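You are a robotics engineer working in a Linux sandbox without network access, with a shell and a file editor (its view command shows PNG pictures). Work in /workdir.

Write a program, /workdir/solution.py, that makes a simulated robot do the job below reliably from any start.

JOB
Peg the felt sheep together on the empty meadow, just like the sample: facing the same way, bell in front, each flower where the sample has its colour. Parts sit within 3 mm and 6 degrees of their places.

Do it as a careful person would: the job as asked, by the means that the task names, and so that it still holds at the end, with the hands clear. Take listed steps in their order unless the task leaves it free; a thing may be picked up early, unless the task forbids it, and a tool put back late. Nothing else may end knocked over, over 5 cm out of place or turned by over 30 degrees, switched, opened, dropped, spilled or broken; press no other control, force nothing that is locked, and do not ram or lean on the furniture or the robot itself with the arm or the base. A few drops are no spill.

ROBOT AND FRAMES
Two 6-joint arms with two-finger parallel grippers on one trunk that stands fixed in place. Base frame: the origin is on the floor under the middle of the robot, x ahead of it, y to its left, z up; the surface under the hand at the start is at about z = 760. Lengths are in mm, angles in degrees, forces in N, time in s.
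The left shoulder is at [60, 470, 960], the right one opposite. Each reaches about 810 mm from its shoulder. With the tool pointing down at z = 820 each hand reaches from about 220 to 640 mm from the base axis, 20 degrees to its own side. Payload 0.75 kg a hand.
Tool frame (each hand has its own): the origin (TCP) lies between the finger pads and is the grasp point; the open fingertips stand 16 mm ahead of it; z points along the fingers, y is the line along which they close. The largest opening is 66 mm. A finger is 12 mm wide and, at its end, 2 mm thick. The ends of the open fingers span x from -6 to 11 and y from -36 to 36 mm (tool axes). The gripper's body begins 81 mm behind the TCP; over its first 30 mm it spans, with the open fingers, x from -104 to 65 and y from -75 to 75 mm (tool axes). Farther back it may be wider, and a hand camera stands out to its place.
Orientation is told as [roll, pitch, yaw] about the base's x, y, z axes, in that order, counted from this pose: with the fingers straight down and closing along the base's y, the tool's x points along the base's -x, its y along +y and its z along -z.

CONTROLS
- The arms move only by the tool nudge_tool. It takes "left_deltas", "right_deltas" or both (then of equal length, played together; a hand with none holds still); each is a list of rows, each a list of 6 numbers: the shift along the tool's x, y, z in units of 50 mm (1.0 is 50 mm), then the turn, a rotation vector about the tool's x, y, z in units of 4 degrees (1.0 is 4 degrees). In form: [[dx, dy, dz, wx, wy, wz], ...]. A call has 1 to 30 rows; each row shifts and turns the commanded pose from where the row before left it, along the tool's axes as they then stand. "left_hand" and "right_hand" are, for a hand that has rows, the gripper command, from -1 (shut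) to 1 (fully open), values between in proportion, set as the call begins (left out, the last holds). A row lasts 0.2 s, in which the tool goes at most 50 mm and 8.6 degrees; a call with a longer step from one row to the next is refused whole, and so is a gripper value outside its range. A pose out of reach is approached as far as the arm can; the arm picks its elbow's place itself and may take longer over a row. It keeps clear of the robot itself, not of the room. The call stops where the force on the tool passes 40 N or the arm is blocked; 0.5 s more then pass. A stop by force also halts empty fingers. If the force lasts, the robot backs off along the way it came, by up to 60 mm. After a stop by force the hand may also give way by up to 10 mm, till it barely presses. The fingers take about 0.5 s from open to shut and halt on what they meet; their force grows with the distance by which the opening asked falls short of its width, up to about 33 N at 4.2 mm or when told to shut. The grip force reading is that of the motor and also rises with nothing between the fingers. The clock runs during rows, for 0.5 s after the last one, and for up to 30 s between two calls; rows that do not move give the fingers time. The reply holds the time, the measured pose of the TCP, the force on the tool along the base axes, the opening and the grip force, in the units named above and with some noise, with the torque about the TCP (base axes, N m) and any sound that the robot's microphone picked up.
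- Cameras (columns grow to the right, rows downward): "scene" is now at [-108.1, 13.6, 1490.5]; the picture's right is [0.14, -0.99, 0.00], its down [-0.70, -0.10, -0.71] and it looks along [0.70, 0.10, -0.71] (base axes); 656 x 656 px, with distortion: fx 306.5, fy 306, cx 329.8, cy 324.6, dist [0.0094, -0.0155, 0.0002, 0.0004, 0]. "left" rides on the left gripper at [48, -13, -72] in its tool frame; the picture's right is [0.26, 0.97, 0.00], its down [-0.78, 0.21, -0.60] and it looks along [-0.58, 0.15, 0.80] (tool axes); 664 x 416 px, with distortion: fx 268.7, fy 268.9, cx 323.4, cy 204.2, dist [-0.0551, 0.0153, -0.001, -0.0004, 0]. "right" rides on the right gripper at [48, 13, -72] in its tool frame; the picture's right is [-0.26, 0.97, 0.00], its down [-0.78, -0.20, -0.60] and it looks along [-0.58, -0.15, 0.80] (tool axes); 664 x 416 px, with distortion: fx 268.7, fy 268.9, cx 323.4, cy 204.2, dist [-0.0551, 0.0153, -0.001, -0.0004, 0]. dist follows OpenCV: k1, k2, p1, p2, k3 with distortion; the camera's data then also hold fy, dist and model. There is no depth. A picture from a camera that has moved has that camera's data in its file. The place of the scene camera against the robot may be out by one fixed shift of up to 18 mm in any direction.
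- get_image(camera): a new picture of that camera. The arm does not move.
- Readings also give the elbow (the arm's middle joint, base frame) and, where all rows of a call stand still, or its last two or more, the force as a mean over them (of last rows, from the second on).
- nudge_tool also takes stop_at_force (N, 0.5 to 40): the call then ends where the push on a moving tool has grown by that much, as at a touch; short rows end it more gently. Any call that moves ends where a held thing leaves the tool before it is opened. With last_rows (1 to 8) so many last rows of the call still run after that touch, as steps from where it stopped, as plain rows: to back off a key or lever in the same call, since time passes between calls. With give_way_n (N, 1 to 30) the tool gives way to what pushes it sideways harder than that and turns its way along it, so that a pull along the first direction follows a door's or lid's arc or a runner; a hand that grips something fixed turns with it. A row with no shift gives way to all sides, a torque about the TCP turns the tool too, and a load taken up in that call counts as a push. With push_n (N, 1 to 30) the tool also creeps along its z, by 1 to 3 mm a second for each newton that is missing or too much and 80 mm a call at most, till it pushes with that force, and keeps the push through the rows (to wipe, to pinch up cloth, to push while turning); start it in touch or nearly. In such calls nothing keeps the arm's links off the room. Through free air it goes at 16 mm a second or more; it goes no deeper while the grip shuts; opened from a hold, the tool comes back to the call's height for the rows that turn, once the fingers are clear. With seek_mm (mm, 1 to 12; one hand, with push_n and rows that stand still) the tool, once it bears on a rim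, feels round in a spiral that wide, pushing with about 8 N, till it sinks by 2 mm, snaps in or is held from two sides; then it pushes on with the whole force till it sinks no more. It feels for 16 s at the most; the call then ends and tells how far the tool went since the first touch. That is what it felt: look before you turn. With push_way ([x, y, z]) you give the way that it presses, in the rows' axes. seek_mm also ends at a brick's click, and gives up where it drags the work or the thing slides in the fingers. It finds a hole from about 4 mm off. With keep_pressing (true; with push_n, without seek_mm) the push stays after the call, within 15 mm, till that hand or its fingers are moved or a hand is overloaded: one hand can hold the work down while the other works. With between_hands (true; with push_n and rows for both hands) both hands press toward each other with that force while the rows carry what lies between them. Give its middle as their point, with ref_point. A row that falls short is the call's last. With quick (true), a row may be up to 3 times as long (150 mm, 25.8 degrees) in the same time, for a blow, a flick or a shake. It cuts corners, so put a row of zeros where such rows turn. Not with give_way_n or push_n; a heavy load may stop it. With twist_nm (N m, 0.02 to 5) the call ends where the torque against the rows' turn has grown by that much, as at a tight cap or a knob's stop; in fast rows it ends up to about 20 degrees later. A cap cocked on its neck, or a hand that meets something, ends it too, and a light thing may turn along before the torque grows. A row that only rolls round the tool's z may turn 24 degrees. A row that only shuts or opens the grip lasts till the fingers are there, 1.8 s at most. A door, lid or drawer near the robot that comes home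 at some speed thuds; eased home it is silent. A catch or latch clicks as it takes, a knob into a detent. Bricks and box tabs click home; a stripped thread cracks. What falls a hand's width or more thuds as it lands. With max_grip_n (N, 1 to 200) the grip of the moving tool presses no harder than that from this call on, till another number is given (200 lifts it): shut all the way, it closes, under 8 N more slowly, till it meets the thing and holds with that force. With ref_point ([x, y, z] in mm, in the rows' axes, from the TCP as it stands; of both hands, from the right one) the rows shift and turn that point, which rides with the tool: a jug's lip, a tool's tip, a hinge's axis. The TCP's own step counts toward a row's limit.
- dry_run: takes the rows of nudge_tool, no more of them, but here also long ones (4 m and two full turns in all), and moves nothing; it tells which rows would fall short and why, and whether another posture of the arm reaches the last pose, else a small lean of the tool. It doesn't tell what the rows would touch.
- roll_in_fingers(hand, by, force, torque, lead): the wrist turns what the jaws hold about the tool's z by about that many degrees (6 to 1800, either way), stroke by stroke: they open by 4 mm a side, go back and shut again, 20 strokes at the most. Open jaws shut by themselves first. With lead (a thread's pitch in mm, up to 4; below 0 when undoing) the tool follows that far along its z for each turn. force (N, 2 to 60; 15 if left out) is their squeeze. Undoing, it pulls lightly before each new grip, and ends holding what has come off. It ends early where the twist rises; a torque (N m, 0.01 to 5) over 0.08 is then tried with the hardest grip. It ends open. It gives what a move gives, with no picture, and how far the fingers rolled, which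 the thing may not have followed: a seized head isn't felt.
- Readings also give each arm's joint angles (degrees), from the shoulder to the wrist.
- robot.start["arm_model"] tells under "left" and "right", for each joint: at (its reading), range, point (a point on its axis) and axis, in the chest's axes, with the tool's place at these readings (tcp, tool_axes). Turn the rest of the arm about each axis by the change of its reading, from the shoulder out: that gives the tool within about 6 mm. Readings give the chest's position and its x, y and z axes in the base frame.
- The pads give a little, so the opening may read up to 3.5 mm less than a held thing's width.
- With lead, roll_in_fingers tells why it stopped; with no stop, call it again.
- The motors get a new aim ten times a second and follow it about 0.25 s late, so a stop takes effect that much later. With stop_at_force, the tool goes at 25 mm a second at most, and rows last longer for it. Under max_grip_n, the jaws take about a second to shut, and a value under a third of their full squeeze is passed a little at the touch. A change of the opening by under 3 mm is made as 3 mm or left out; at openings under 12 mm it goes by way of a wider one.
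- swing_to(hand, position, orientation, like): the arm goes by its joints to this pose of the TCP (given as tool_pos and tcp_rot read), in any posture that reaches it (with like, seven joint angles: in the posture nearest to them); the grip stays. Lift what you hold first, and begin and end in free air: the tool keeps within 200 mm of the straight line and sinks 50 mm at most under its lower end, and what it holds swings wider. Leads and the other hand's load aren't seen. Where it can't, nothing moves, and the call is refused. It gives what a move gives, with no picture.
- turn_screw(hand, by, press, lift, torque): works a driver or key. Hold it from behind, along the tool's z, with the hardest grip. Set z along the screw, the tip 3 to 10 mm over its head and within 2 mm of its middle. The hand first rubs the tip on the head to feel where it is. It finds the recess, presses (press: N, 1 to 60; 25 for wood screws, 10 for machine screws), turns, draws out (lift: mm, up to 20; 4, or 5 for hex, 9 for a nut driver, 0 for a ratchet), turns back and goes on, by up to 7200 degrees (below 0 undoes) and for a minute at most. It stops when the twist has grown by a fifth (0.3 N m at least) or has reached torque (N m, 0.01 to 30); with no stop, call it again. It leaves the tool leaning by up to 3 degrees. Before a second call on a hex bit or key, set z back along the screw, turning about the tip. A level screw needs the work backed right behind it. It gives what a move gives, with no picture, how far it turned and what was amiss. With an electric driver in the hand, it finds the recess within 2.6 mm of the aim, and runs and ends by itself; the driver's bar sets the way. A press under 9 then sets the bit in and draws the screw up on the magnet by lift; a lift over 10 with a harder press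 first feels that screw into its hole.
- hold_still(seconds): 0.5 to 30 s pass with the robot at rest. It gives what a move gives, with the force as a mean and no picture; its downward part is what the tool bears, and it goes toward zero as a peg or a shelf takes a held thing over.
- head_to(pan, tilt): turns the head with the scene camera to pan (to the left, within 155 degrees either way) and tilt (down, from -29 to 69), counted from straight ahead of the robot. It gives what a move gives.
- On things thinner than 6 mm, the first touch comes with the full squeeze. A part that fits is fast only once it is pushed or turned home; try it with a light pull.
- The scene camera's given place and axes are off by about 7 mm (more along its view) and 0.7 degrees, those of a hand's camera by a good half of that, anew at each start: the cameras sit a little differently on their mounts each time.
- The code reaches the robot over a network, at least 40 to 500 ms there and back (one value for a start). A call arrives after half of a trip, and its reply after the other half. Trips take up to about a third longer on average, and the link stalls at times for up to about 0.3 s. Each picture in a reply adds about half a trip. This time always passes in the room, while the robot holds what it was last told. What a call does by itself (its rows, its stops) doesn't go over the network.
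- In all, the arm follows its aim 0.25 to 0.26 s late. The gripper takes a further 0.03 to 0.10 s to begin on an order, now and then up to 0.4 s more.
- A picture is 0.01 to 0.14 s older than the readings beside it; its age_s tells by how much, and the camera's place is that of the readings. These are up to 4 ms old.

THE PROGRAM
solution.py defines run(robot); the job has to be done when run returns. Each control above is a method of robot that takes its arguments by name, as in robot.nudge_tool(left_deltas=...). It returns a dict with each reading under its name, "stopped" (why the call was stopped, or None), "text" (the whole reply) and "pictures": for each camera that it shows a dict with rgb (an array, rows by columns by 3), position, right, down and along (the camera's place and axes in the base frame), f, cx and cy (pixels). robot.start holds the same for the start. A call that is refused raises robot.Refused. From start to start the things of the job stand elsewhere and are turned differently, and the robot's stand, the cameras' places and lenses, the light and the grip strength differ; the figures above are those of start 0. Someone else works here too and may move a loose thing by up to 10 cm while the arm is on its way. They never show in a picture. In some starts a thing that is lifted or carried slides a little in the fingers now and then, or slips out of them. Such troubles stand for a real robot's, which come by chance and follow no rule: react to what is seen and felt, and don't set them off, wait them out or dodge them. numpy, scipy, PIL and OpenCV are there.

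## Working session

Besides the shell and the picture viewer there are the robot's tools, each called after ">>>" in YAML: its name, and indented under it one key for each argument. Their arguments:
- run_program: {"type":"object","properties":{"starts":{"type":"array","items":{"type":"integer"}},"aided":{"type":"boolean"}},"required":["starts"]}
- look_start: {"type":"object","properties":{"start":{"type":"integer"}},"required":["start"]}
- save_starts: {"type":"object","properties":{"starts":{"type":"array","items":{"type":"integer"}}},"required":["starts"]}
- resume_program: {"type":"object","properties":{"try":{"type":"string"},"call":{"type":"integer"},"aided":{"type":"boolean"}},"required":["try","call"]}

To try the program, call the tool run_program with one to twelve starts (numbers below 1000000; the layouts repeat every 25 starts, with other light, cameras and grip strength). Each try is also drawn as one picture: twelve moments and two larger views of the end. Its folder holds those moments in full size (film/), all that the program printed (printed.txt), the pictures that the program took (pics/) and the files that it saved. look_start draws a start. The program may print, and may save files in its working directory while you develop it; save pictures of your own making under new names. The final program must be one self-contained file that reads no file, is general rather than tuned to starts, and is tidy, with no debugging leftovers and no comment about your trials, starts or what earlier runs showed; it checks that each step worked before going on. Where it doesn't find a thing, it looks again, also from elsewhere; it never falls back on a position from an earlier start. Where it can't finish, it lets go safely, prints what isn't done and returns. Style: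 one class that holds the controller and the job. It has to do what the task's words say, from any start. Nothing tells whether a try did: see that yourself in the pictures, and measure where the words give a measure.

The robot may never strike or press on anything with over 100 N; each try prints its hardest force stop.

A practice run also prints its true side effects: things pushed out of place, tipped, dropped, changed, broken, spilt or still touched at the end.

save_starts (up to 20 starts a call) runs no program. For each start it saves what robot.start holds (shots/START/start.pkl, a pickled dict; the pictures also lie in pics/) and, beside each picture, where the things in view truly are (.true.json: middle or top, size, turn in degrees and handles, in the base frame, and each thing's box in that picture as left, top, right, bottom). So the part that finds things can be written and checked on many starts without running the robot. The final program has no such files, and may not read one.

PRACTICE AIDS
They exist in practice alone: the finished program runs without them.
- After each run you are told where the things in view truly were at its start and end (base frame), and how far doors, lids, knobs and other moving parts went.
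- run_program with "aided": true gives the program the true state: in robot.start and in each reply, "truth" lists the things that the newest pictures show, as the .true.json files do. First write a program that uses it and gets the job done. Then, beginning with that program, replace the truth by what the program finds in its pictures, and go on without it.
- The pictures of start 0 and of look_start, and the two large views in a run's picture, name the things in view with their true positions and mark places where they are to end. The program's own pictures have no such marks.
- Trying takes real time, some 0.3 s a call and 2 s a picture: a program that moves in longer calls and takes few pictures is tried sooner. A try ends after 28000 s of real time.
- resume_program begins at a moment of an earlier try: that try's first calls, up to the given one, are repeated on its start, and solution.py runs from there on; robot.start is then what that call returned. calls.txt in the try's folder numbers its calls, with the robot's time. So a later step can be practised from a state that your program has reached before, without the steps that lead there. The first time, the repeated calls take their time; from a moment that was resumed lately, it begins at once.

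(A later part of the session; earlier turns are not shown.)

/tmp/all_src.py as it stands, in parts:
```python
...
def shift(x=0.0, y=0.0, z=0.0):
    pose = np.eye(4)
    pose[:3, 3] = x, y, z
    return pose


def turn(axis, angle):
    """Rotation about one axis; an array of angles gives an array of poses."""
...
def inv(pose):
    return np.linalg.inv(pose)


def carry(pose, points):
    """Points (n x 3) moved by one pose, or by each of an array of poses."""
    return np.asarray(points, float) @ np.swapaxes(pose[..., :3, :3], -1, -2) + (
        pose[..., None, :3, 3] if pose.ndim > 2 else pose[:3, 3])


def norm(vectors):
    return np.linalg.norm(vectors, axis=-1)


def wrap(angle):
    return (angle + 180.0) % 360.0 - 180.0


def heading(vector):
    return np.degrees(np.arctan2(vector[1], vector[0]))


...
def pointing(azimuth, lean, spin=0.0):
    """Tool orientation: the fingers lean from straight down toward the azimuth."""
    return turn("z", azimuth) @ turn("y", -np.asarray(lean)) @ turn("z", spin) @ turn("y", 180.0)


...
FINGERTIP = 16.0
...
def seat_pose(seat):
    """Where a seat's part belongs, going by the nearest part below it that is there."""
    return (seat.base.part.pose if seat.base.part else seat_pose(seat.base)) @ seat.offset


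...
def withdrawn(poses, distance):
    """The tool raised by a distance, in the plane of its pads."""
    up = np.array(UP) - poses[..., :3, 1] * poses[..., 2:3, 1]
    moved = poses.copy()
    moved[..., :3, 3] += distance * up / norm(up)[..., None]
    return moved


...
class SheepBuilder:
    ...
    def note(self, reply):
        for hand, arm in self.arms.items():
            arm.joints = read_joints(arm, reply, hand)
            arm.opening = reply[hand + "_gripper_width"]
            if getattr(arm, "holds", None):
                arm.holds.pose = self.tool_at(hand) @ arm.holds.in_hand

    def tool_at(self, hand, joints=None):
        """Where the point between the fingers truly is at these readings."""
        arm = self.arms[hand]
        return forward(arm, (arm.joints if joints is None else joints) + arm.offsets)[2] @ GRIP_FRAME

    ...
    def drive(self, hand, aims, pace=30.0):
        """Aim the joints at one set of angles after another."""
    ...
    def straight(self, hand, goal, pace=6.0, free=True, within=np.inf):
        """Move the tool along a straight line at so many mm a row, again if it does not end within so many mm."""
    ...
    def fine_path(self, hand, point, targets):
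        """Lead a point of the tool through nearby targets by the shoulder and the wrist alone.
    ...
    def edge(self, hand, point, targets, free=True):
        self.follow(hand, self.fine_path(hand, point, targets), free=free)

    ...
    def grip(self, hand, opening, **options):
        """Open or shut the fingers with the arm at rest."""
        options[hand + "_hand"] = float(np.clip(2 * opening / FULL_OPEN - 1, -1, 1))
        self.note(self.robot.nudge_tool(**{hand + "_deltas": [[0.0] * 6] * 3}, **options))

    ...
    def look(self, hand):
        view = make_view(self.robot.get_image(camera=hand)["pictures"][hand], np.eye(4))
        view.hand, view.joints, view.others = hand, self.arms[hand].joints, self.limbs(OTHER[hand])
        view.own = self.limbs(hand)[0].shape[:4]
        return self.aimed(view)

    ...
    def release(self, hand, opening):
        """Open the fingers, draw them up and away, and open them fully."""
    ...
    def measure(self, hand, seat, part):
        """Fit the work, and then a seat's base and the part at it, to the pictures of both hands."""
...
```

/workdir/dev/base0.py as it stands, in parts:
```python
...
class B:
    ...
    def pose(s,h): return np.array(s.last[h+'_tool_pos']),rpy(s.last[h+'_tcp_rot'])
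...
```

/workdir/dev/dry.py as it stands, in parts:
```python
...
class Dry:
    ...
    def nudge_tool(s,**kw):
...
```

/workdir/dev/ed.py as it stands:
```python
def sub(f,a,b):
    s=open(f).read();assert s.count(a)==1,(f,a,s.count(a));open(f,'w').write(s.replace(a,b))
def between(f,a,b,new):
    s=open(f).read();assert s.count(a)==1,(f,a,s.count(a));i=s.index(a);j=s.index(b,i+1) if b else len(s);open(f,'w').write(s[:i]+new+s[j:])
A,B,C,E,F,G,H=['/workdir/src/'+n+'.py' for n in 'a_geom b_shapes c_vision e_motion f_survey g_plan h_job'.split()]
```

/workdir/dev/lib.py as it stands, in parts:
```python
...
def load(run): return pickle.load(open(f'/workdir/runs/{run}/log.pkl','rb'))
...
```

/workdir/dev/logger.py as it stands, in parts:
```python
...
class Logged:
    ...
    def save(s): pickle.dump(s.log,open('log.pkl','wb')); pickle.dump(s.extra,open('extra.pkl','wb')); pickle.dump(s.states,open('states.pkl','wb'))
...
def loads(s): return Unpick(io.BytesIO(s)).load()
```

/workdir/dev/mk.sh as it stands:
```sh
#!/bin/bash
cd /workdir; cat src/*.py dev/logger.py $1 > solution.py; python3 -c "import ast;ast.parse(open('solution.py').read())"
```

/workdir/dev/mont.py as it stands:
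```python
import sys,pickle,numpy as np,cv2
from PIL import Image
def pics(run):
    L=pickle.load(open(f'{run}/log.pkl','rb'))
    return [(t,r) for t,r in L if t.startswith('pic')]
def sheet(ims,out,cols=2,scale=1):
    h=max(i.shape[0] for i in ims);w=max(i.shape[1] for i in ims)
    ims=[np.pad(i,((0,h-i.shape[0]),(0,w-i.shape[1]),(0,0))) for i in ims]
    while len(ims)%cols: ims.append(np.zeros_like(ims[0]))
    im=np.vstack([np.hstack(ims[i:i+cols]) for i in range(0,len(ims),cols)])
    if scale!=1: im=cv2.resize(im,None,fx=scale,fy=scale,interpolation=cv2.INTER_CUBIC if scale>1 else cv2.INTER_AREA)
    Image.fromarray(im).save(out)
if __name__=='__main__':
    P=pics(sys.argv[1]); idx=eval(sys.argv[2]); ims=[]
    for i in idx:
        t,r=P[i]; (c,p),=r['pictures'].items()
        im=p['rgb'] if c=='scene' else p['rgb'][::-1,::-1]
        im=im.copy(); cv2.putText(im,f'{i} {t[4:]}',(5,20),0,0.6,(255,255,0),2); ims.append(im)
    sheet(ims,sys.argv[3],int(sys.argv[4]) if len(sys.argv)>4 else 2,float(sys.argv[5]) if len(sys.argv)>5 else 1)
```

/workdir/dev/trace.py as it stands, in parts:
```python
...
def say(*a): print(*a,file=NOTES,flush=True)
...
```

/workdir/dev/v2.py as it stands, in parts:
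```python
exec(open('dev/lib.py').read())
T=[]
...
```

View /workdir/v_a.png

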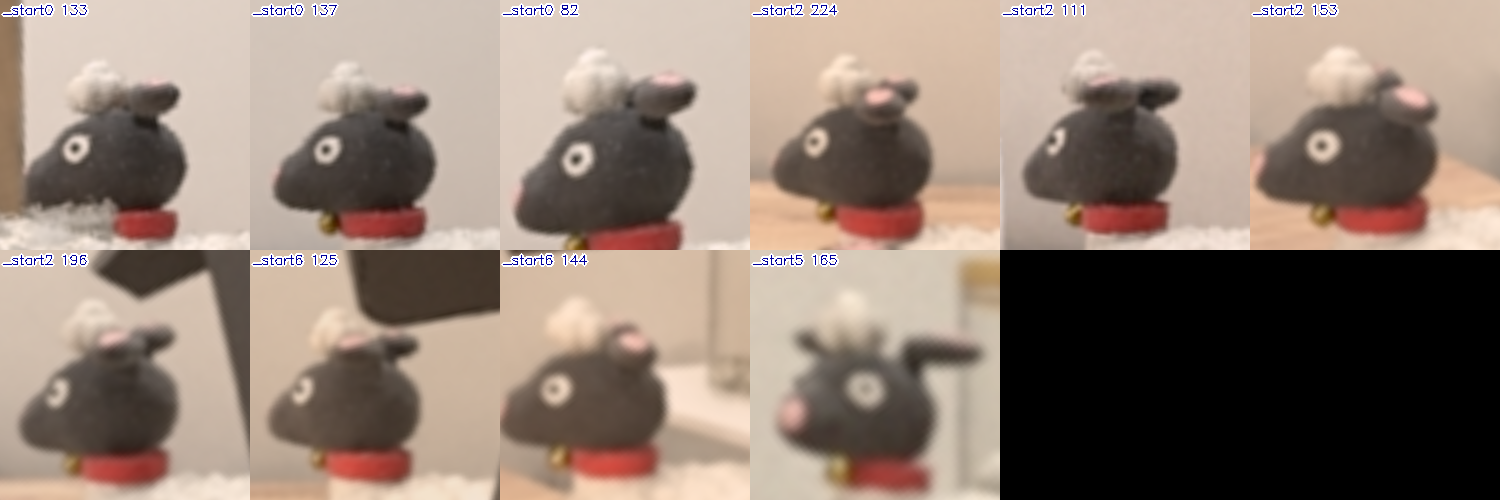

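```bash
cd /workdir; sed -n '585,589p' runs/019_start0/calls.txt | cut -c1-120; cat > /tmp/t.py <<'E'
exec(open('dev/lib.py').read())
import collections,re
c=collections.Counter()
for run in ('019_start0','019_start2','019_start6','019_start11'):
    for t,r in load(run):
        for l in r.get('text','').split('\n'):
            if not l.startswith(('left_','right_','chest','head','t:')): c[re.sub(r'[\d.-]+','',l)[:150]]+=1
print(c.most_common(20))
E
python3 /tmp/t.py
cat > dev/res.py <<'E'
def restore(robot,run,call):
    b=loads(dict(pickle.load(open(f'/workdir/runs/{run}/states.pkl','rb')))[call]);b.robot=R=Logged(robot);R.last={'t':0};b.note(R.nudge_tool(left_deltas=[[0.]*6]));return b
def true(b,word,near=None):
    T=[t for t in b.robot.truth or [] if word in t['name']]
    if near is not None: T=sorted(T,key=lambda t:norm(t['centre']-near))[:1]
    return [(t['centre'],t['yaw'],t['tilt']) for t in T]
def extra(r): return [l for l in r['text'].split('\n') if not l.startswith(('left_','right_','chest','head','t:'))]
E
cat > dev/e12.py <<'E'
def run(robot):
    b=restore(robot,'019_start0',587);R=b.robot;hand='right';arm=b.arms[hand];seat=b.seats[12];ear=seat.part
    top=lambda y:carry(seat_pose(seat),[0,y,18.5])
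    rep=lambda tag:say(tag,'tip',(carry(b.tool_at(hand),[0,0,FINGERTIP])-top(0)).round(1),'F',R.last[hand+'_force'],(b.look('left'),true(b,'ear',top(0)),true(b,'head'),true(b,'meadow'))[1:],extra(R.last))
    b.grip(hand,0);rep('start')
    az=heading(top(0)-arm.shoulder)
    T=lambda h:shift(*top(0)+[0,0,h])@pointing(az,8,wrap(heading(seat_pose(seat)[:2,0])-az+90)%180-90)@shift(z=-FINGERTIP)
    b.straight(hand,T(25));b.straight(hand,T(6),3,within=1.5);rep('hover')
    for depth in (2,6,12,20,30):
        b.edge(hand,np.array([0,0,FINGERTIP]),[top(0)+[0,0,3]]);rep('  pre')
        path=b.fine_path(hand,np.array([0,0,FINGERTIP]),[top(0)+[0,0,0]])[0]
        aims=[path+arm.sag+[0,0.8+k*depth/11.5/5,0,0,0,0] for k in range(6)]
        b.drive(hand,aims+aims[-1:]*3);rep(f'press {depth}')
        b.drive(hand,aims[::-1]);b.straight(hand,T(6),3,free=False);rep('  lifted')
    R.save()
E
cat dev/trace.py dev/res.py dev/e12.py > /tmp/x.py; bash dev/mk.sh /tmp/x.py
```

```text
585 1202.6 s nudge_tool
586 1202.8 s get_image
587 1202.9 s get_image
588 1209.0 s nudge_tool
589 1209.2 s get_image
[("right joints allow a turn about the tool's z of: [, ]", 1193), ('taken', 807), ("left joints allow a turn about the tool's z of: [, ]", 606), ('heard: thud', 1), ('stopped in row  (right hand): the held thing left the tool; the commanded pose is now the measured one', 1)]
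```

>>> resume_program:
  try: "019_start0"
  call: 587
  aided: true

```text
start 0: the program crashed; ended at 1209 s after 3 calls; force stops 0; side effects: none; picture: runs/020_start0/film.png
truly, at the start (base frame, mm): green meadow base middle [534.0, -56.0, 770.0], turned 136.0 degrees; black sheep leg middle [460.0, 104.0, 792.0], turned -135.0 degrees; black sheep leg middle [489.0, 76.0, 792.0], turned -135.0 degrees; black sheep leg middle [433.0, 77.0, 792.0], turned -135.0 degrees; black sheep leg middle [462.0, 49.0, 792.0], turned -135.0 degrees; yellow felt flower middle [347.0, -9.0, 785.0], turned -135.0 degrees; pink felt flower middle [377.0, 21.0, 785.0], turned -135.0 degrees; blue felt flower middle [375.0, -37.0, 785.0], turned -135.0 degrees; orange felt flower middle [405.0, -8.0, 785.0], turned -135.0 degrees; woolly sheep body middle [606.0, 47.0, 796.0], turned 158.0 degrees; red bell collar middle [313.0, -58.0, 764.0], turned 144.0 degrees; black sheep head middle [416.0, -115.0, 777.0], turned 145.0 degrees; black sheep ear middle [525.0, 167.0, 764.0], turned -151.0 degrees; black sheep ear middle [590.0, 193.0, 764.0], turned -115.0 degrees; cream wool tuft middle [563.0, 128.0, 774.0], turned 61.0 degrees; cream wool tuft middle [498.0, -168.0, 774.0], turned -28.0 degrees
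truly, at the end (base frame, mm): green meadow base middle [535.0, -52.0, 770.0], turned 137.0 degrees; black sheep leg middle [514.0, -35.0, 794.0], turned -178.0 degrees; yellow felt flower middle [582.0, -80.0, 787.0], turned 137.0 degrees; pink felt flower middle [577.0, -43.0, 787.0], turned 136.0 degrees; blue felt flower middle [550.0, -15.0, 787.0], turned 138.0 degrees; orange felt flower middle [516.0, -1.0, 787.0], turned -104.0 degrees; woolly sheep body middle [520.0, -57.0, 846.0], turned 136.0 degrees; red bell collar middle [543.0, -79.0, 861.0], turned 136.0 degrees; black sheep head middle [548.0, -84.0, 883.0], turned 136.0 degrees; black sheep ear middle [553.0, -58.0, 895.0], turned -44.0 degrees; black sheep ear middle [590.0, 193.0, 764.0], turned -115.0 degrees; cream wool tuft middle [563.0, 128.0, 774.0], turned 61.0 degrees; cream wool tuft middle [497.0, -33.0, 857.0], turned -13.0 degrees; walnut peg block middle [431.0, 42.0, 767.0], turned -134.0 degrees; sample sign middle [669.0, -84.0, 778.0], turned -127.0 degrees; finished sample sheep middle [674.0, -261.0, 837.0], turned -125.0 degrees
Traceback (most recent call last):
  File "solution.py", line 2003, in run
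    b.straight(hand,T(25));b.straight(hand,T(6),3,within=1.5);rep('hover')
    ~~~~~~~~~~^^^^^^^^^^^^
  File "solution.py", line 1107, in straight
    raise Trouble(f"the {hand} arm cannot reach")
<run_path>.Trouble: the right arm cannot reach
```

```bash
cd /workdir; python3 - <<'EOF'
exec(open('dev/ed.py').read())
sub('dev/e12.py',"""    T=lambda h:shift(*top(0)+[0,0,h])@pointing(az,8,wrap(heading(seat_pose(seat)[:2,0])-az+90)%180-90)@shift(z=-FINGERTIP)
""","""    O=b.tool_at(hand).copy();O[:3,3]=0
    T=lambda h:shift(*top(0)+[0,0,h])@O@shift(z=-FINGERTIP)
""")
EOF
cat dev/trace.py dev/res.py dev/e12.py > /tmp/x.py; bash dev/mk.sh /tmp/x.py
```

```text
(no output)
```

>>> resume_program:
  try: "019_start0"
  call: 587
  aided: true

```text
start 0: the program ran to its end; ended at 1259 s after 43 calls; force stops 0; side effects: none; picture: runs/021_start0/film.png
truly, at the start (base frame, mm): green meadow base middle [534.0, -56.0, 770.0], turned 136.0 degrees; black sheep leg middle [460.0, 104.0, 792.0], turned -135.0 degrees; black sheep leg middle [489.0, 76.0, 792.0], turned -135.0 degrees; black sheep leg middle [433.0, 77.0, 792.0], turned -135.0 degrees; black sheep leg middle [462.0, 49.0, 792.0], turned -135.0 degrees; yellow felt flower middle [347.0, -9.0, 785.0], turned -135.0 degrees; pink felt flower middle [377.0, 21.0, 785.0], turned -135.0 degrees; blue felt flower middle [375.0, -37.0, 785.0], turned -135.0 degrees; orange felt flower middle [405.0, -8.0, 785.0], turned -135.0 degrees; woolly sheep body middle [606.0, 47.0, 796.0], turned 158.0 degrees; red bell collar middle [313.0, -58.0, 764.0], turned 144.0 degrees; black sheep head middle [416.0, -115.0, 777.0], turned 145.0 degrees; black sheep ear middle [525.0, 167.0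, 764.0], turned -151.0 degrees; black sheep ear middle [590.0, 193.0, 764.0], turned -115.0 degrees; cream wool tuft middle [563.0, 128.0, 774.0], turned 61.0 degrees; cream wool tuft middle [498.0, -168.0, 774.0], turned -28.0 degrees
truly, at the end (base frame, mm): green meadow base middle [535.0, -52.0, 770.0], turned 137.0 degrees; black sheep leg middle [513.0, -36.0, 794.0], turned -178.0 degrees; yellow felt flower middle [582.0, -80.0, 787.0], turned 137.0 degrees; pink felt flower middle [576.0, -43.0, 787.0], turned 136.0 degrees; blue felt flower middle [550.0, -15.0, 787.0], turned 138.0 degrees; orange felt flower middle [516.0, -1.0, 787.0], turned -104.0 degrees; woolly sheep body middle [519.0, -57.0, 846.0], turned 136.0 degrees; red bell collar middle [542.0, -80.0, 861.0], turned 136.0 degrees; black sheep head middle [547.0, -84.0, 883.0], turned 136.0 degrees; black sheep ear middle [553.0, -59.0, 895.0], turned -45.0 degrees; black sheep ear middle [590.0, 193.0, 764.0], turned -115.0 degrees; cream wool tuft middle [563.0, 128.0, 774.0], turned 61.0 degrees; cream wool tuft middle [496.0, -34.0, 856.0], turned -13.0 degrees; walnut peg block middle [431.0, 42.0, 767.0], turned -134.0 degrees; sample sign middle [669.0, -84.0, 778.0], turned -127.0 degrees; finished sample sheep middle [674.0, -261.0, 837.0], turned -125.0 degrees
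```

```bash
cd /workdir; grep -v "edge" runs/021_start0/notes.txt | sed 's/"right joints allow[^"]*"//' | cut -c1-230
```

```text
[t1209 c2]   grip 0.0 25.8 F [3.5, 2.3, -0.1] q [38. 48. 39.  5. 73. -4.]
start tip [ 3.2 -2.5 27.6] F [3.5, 2.3, -0.1] ([([553.0, -58.0, 895.0], -44.0, 8)], [([548.0, -84.0, 883.0], 136.0, 0)], [([535.0, -52.0, 770.0], 137.0, 0)]) []
hover tip [0.2 0.2 8.3] F [2.2, 2.6, 0.1] ([([553.0, -58.0, 895.0], -44.0, 8)], [([548.0, -84.0, 883.0], 136.0, 0)], [([535.0, -52.0, 770.0], 137.0, 0)]) []
  pre tip [-0.  -0.2  5. ] F [1.2, 0.1, 0.5] ([([553.0, -58.0, 895.0], -44.0, 8)], [([548.0, -84.0, 883.0], 136.0, 0)], [([535.0, -52.0, 770.0], 137.0, 0)]) []
press 2 tip [-0.4 -0.2 -1.1] F [-2.4, -1.8, 1.5] ([([553.0, -59.0, 894.0], -44.0, 13)], [([547.0, -85.0, 883.0], 136.0, 3)], [([535.0, -52.0, 770.0], 137.0, 0)]) []
  lifted tip [ 0.7 -0.3  1.5] F [1.9, 2.2, 0.0] ([([553.0, -58.0, 895.0], -44.0, 8)], [([548.0, -83.0, 883.0], 136.0, 0)], [([535.0, -52.0, 770.0], 137.0, 0)]) []
  pre tip [-0.6 -0.3  0.1] F [-1.3, -0.3, -0.4] ([([553.0, -58.0, 895.0], -44.0, 8)], [([548.0, -83.0, 883.0], 136.0, 0)], [([535.0, -52.0, 770.0], 137.0, 0)]) []
press 6 tip [ 1.5  0.3 -1.2] F [-3.8, -3.1, 2.6] ([([554.0, -58.0, 894.0], -45.0, 13)], [([548.0, -84.0, 883.0], 137.0, 3)], [([535.0, -52.0, 770.0], 137.0, 0)]) []
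  lifted tip [0.  1.1 5.1] F [0.3, 0.6, -0.5] ([([553.0, -58.0, 895.0], -45.0, 8)], [([548.0, -84.0, 883.0], 137.0, 0)], [([535.0, -52.0, 770.0], 137.0, 0)]) []
  pre tip [ 0.6 -0.2  3.6] F [-2.6, -0.9, -0.4] ([([553.0, -58.0, 895.0], -45.0, 8)], [([548.0, -84.0, 883.0], 137.0, 0)], [([535.0, -52.0, 770.0], 137.0, 0)]) []
press 12 tip [ 1.5  0.7 -1.4] F [-3.7, -3.1, 3.7] ([([554.0, -58.0, 893.0], -45.0, 14)], [([548.0, -84.0, 883.0], 137.0, 4)], [([535.0, -52.0, 770.0], 137.0, 0)]) []
  lifted tip [ 0.7 -0.5  4.3] F [3.3, 2.0, 0.2] ([([553.0, -58.0, 895.0], -45.0, 8)], [([547.0, -84.0, 883.0], 136.0, 0)], [([535.0, -52.0, 770.0], 137.0, 0)]) []
  pre tip [-1.  -0.4  5.2] F [-3.8, -2.8, -0.7] ([([553.0, -58.0, 895.0], -45.0, 8)], [([547.0, -84.0, 883.0], 136.0, 0)], [([535.0, -52.0, 770.0], 137.0, 0)]) []
press 20 tip [ 3.2  2.  -1.3] F [-3.7, -2.4, 11.0] ([([555.0, -57.0, 893.0], -45.0, 14)], [([549.0, -83.0, 883.0], 137.0, 4)], [([535.0, -52.0, 770.0], 137.0, 0)]) []
  lifted tip [-0.2 -0.5  2.3] F [-2.1, -1.3, -1.2] ([([554.0, -59.0, 895.0], -45.0, 8)], [([548.0, -84.0, 883.0], 136.0, 0)], [([535.0, -52.0, 770.0], 137.0, 0)]) []
  pre tip [0.9 0.  3.2] F [0.1, -0.7, -0.4] ([([554.0, -59.0, 895.0], -45.0, 8)], [([548.0, -84.0, 883.0], 136.0, 0)], [([535.0, -52.0, 770.0], 137.0, 0)]) []
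press 30 tip [ 4.5  3.6 -2. ] F [1.9, -0.5, 15.9] ([([557.0, -56.0, 893.0], -45.0, 15)], [([551.0, -83.0, 883.0], 137.0, 5)], [([535.0, -52.0, 770.0], 137.0, 0)]) []
  lifted tip [-0.6  0.1  1.6] F [2.0, 1.2, -0.4] ([([553.0, -59.0, 895.0], -45.0, 8)], [([547.0, -84.0, 883.0], 136.0, 0)], [([535.0, -52.0, 770.0], 137.0, 0)]) []
```

```bash
cd /workdir; cat > dev/e12.py <<'E'
def run(robot):
    b=restore(robot,'019_start0',587);R=b.robot;hand='right';arm=b.arms[hand];seat=b.seats[12];ear=seat.part
    seat.part=None;b.loose.append(ear);G=inv(ear.in_hand);mid=seat_pose(seat)[:3,3]
    rep=lambda tag:say(tag,'F',R.last[hand+'_force'],true(b,'ear',mid),true(b,'head'))
    for tilt,dy,dz in ((4,0,0),(8,0,0),(8,-1,-1),(0,1,0),(12,0,0),(4,0,-1),(6,-1,0),(6,0,1)):
        b.grip(hand,15.6+9)
        b.straight(hand,withdrawn(ear.pose@G,12),within=3);b.measure(hand,seat,ear)
        tool=ear.pose@G
        b.straight(hand,withdrawn(tool,5),5,within=3);b.edge(hand,np.zeros(3),[withdrawn(tool,2)[:3,3],tool[:3,3]],False)
        if norm((b.tool_at(hand)-tool)[:3,3])>1.3: b.edge(hand,np.zeros(3),[tool[:3,3]])
        ear.in_hand=inv(b.tool_at(hand))@ear.pose
        b.grip(hand,0,max_grip_n=8);b.loose.remove(ear);arm.holds=ear;ear.pivot=shift(0,9.5,14.4);b.measure(hand,seat,ear);rep(f'--- {tilt} {dy} {dz} gripped')
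        goal=seat_pose(seat)@shift(0,dy,5+dz)@turn('x',tilt)@shift(z=-5)
        b.straight(hand,goal@inv(ear.in_hand),2,free=False);b.measure(hand,seat,ear);rep('   turned')
        b.release(hand,15.6+6);b.measure(hand,seat,ear);rep('   released')
        b.note(R.hold_still(seconds=30));b.look('left');rep('   30 s')
    R.save()
E
cat dev/trace.py dev/res.py dev/e12.py > /tmp/x.py; bash dev/mk.sh /tmp/x.py
```

```text
(no output)
```

>>> resume_program:
  try: "019_start0"
  call: 587
  aided: true

```text
start 0: the program ran to its end; ended at 1711 s after 179 calls; force stops 0; side effects: none; picture: runs/022_start0/film.png
truly, at the start (base frame, mm): green meadow base middle [534.0, -56.0, 770.0], turned 136.0 degrees; black sheep leg middle [460.0, 104.0, 792.0], turned -135.0 degrees; black sheep leg middle [489.0, 76.0, 792.0], turned -135.0 degrees; black sheep leg middle [433.0, 77.0, 792.0], turned -135.0 degrees; black sheep leg middle [462.0, 49.0, 792.0], turned -135.0 degrees; yellow felt flower middle [347.0, -9.0, 785.0], turned -135.0 degrees; pink felt flower middle [377.0, 21.0, 785.0], turned -135.0 degrees; blue felt flower middle [375.0, -37.0, 785.0], turned -135.0 degrees; orange felt flower middle [405.0, -8.0, 785.0], turned -135.0 degrees; woolly sheep body middle [606.0, 47.0, 796.0], turned 158.0 degrees; red bell collar middle [313.0, -58.0, 764.0], turned 144.0 degrees; black sheep head middle [416.0, -115.0, 777.0], turned 145.0 degrees; black sheep ear middle [525.0, 167.0, 764.0], turned -151.0 degrees; black sheep ear middle [590.0, 193.0, 764.0], turned -115.0 degrees; cream wool tuft middle [563.0, 128.0, 774.0], turned 61.0 degrees; cream wool tuft middle [498.0, -168.0, 774.0], turned -28.0 degrees
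truly, at the end (base frame, mm): green meadow base middle [535.0, -52.0, 770.0], turned 137.0 degrees; black sheep leg middle [513.0, -36.0, 794.0], turned -178.0 degrees; yellow felt flower middle [582.0, -80.0, 787.0], turned 137.0 degrees; pink felt flower middle [576.0, -43.0, 787.0], turned 136.0 degrees; blue felt flower middle [550.0, -15.0, 787.0], turned 138.0 degrees; orange felt flower middle [516.0, -1.0, 787.0], turned -104.0 degrees; woolly sheep body middle [520.0, -58.0, 846.0], turned 138.0 degrees; red bell collar middle [543.0, -80.0, 861.0], turned 138.0 degrees; black sheep head middle [548.0, -83.0, 883.0], turned 140.0 degrees; black sheep ear middle [553.0, -58.0, 895.0], turned -42.0 degrees; black sheep ear middle [590.0, 193.0, 764.0], turned -115.0 degrees; cream wool tuft middle [563.0, 128.0, 774.0], turned 61.0 degrees; cream wool tuft middle [495.0, -35.0, 856.0], turned -11.0 degrees; walnut peg block middle [431.0, 42.0, 767.0], turned -134.0 degrees; sample sign middle [669.0, -84.0, 778.0], turned -127.0 degrees; finished sample sheep middle [674.0, -261.0, 837.0], turned -125.0 degrees
```

```bash
cd /workdir; grep -v "edge\|  grip " runs/022_start0/notes.txt | sed 's/.*meas m \([0-9.]*\).*rel/       meas \1/' | cut -c1-150
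```

```text
       meas 0.87 [-0.3 -0.2 -0.2 -8.3 -0.4  0.2]
       meas 0.81 [-0.3 -0.9 -7.7 -9.9 -1.   0.1]
--- 4 0 0 gripped F [-0.8, -1.1, -0.7] [([553.0, -58.0, 895.0], -44.0, 8)] [([548.0, -84.0, 883.0], 136.0, 0)]
       meas 0.79 [-0.2 -0.3 -6.7  3.2 -0.3 -0.3]
   turned F [0.2, 0.2, -0.8] [([551.0, -58.0, 899.0], -43.0, 5)] [([547.0, -83.0, 883.0], 137.0, 0)]
       meas 0.81 [-0.5 -0.4 -0.1 -8.  -0.6 -1.4]
   released F [0.5, 0.5, 0.6] [([553.0, -58.0, 895.0], -45.0, 8)] [([547.0, -83.0, 883.0], 137.0, 0)]
   30 s F [-0.1, -0.1, -0.2] [([553.0, -58.0, 895.0], -45.0, 8)] [([547.0, -83.0, 883.0], 137.0, 0)]
       meas 0.83 [-0.4  0.1 -0.2 -7.3 -0.6 -1. ]
       meas 0.73 [ 0.5 -0.4 -7.6 -8.8 -4.1 -0.1]
--- 8 0 0 gripped F [0.5, 1.4, -0.4] [([553.0, -58.0, 895.0], -43.0, 9)] [([548.0, -83.0, 883.0], 137.0, 0)]
       meas 0.68 [ 0.3  0.1 -6.5  6.  -0.6  0.1]
   turned F [-0.8, 0.1, -0.6] [([553.0, -59.0, 900.0], -42.0, 6)] [([548.0, -83.0, 883.0], 137.0, 1)]
       meas 0.80 [-0.3 -0.3 -0.1 -8.2  0.1 -2. ]
   released F [1.0, 0.1, 0.7] [([553.0, -58.0, 895.0], -45.0, 8)] [([548.0, -83.0, 883.0], 137.0, 0)]
   30 s F [0.9, -0.2, 0.1] [([553.0, -58.0, 895.0], -45.0, 8)] [([548.0, -83.0, 883.0], 137.0, 0)]
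       meas 0.85 [-0.   0.  -0.1 -7.1 -0.8 -1.6]
       meas 0.73 [ 0.3 -1.2 -7.5 -9.1 -3.  -0.8]
--- 8 -1 -1 gripped F [-2.3, -1.9, -0.7] [([553.0, -56.0, 895.0], -41.0, 9)] [([548.0, -82.0, 883.0], 138.0, 1)]
       meas 0.69 [ 0.5  0.4 -8.4  6.2 -1.8  0.7]
   turned F [1.6, 0.8, 0.0] [([553.0, -59.0, 897.0], -38.0, 5)] [([549.0, -83.0, 883.0], 140.0, 1)]
       meas 0.80 [-0.6 -0.6  0.1 -8.4 -0.8  0.4]
   released F [-0.2, 0.2, -0.2] [([553.0, -57.0, 895.0], -41.0, 9)] [([548.0, -83.0, 883.0], 140.0, 0)]
   30 s F [-0.2, -0.4, -0.4] [([553.0, -57.0, 895.0], -41.0, 9)] [([548.0, -83.0, 883.0], 140.0, 0)]
       meas 0.84 [-0.1 -0.1  0.1 -7.3 -2.1  0.2]
       meas 0.83 [ 0.7 -0.4 -7.8 -7.5 -5.1  1. ]
--- 0 1 0 gripped F [3.1, 2.0, 0.3] [([553.0, -57.0, 895.0], -39.0, 9)] [([549.0, -83.0, 883.0], 140.0, 1)]
       meas 0.76 [ 0.2  0.6 -8.4  1.6 -1.   2.4]
   turned F [1.5, 1.9, 0.9] [([555.0, -56.0, 896.0], -40.0, 4)] [([550.0, -82.0, 883.0], 138.0, 2)]
       meas 0.82 [ 0.1 -0.1 -0.2 -6.1 -0.5  0.2]
   released F [3.3, 2.1, 1.6] [([553.0, -57.0, 895.0], -43.0, 8)] [([548.0, -83.0, 883.0], 138.0, 0)]
   30 s F [1.5, 0.2, -0.3] [([553.0, -57.0, 895.0], -43.0, 8)] [([548.0, -83.0, 883.0], 138.0, 0)]
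       meas 0.84 [ 0.2 -0.1 -0.1 -7.3 -0.5 -0.1]
       meas 0.70 [ 0.4 -0.3 -7.8 -8.7 -1.8 -1.1]
--- 12 0 0 gripped F [0.6, 0.6, -0.8] [([553.0, -58.0, 895.0], -43.0, 8)] [([548.0, -83.0, 883.0], 138.0, 0)]
       meas 0.62 [-0.1  0.8 -7.4  8.4  0.9  0.3]
   turned F [0.1, 0.0, 1.5] [([551.0, -60.0, 900.0], -41.0, 10)] [([547.0, -83.0, 883.0], 139.0, 3)]
       meas 0.79 [-0.6 -0.3 -0.2 -8.7 -0.6  1.3]
   released F [-1.4, -0.4, -1.3] [([553.0, -56.0, 895.0], -41.0, 8)] [([548.0, -82.0, 883.0], 139.0, 0)]
   30 s F [-0.2, 0.4, 0.7] [([553.0, -56.0, 895.0], -41.0, 8)] [([548.0, -82.0, 883.0], 139.0, 0)]
       meas 0.84 [ 0.  -0.  -0.1 -7.  -1.3  0.4]
       meas 0.75 [ 0.2 -0.3 -7.6 -6.7 -3.6  0.1]
--- 4 0 -1 gripped F [2.8, 1.6, 1.3] [([553.0, -56.0, 895.0], -41.0, 8)] [([549.0, -82.0, 883.0], 139.0, 0)]
       meas 0.67 [ 0.5  0.9 -9.1 -0.  -1.7 -0.8]
   turned F [0.2, 0.0, 0.4] [([552.0, -58.0, 896.0], -41.0, 4)] [([548.0, -83.0, 883.0], 139.0, 0)]
       meas 0.81 [-0.1 -0.5 -0.  -7.8 -0.4 -0.4]
   released F [0.0, 0.5, 0.6] [([553.0, -56.0, 895.0], -42.0, 8)] [([548.0, -82.0, 883.0], 139.0, 0)]
   30 s F [-0.2, 0.2, 0.6] [([553.0, -56.0, 895.0], -42.0, 8)] [([548.0, -82.0, 883.0], 139.0, 0)]
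       meas 0.84 [ 0.3 -0.  -0.1 -7.  -0.8  0. ]
       meas 0.75 [ 0.2 -0.4 -7.3 -7.6 -2.  -0. ]
--- 6 -1 0 gripped F [1.4, -0.2, -1.0] [([553.0, -56.0, 895.0], -42.0, 8)] [([548.0, -82.0, 883.0], 139.0, 0)]
       meas 0.72 [ 0.4 -0.5 -8.   3.1 -1.6  0.4]
   turned F [-1.5, -0.6, -0.1] [([552.0, -60.0, 898.0], -42.0, 5)] [([548.0, -84.0, 883.0], 138.0, 1)]
       meas 0.81 [-0.3 -0.3 -0.1 -8.  -0.4 -0.6]
   released F [1.7, 2.4, 0.8] [([553.0, -57.0, 895.0], -43.0, 8)] [([548.0, -82.0, 883.0], 138.0, 0)]
   30 s F [1.4, 1.0, 0.6] [([553.0, -57.0, 895.0], -43.0, 8)] [([548.0, -82.0, 883.0], 138.0, 0)]
       meas 0.83 [-0.   0.  -0.1 -7.2 -0.9 -0.3]
       meas 0.78 [ 0.  -0.3 -6.9 -9.9 -3.5 -1.5]
--- 6 0 1 gripped F [-2.7, -2.5, 0.2] [([553.0, -57.0, 896.0], -42.0, 10)] [([548.0, -82.0, 883.0], 140.0, 0)]
       meas 0.68 [-0.2 -0.2 -6.8  3.   0.7 -0.2]
   turned F [1.8, 0.4, -0.8] [([550.0, -59.0, 899.0], -40.0, 5)] [([547.0, -83.0, 883.0], 139.0, 1)]
       meas 0.83 [-0.  -0.4 -0.1 -8.5 -1.3 -0.7]
   released F [-1.3, -0.1, -0.9] [([553.0, -58.0, 895.0], -42.0, 8)] [([548.0, -83.0, 883.0], 140.0, 0)]
   30 s F [0.1, 0.1, -0.5] [([553.0, -58.0, 895.0], -42.0, 8)] [([548.0, -83.0, 883.0], 140.0, 0)]
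```

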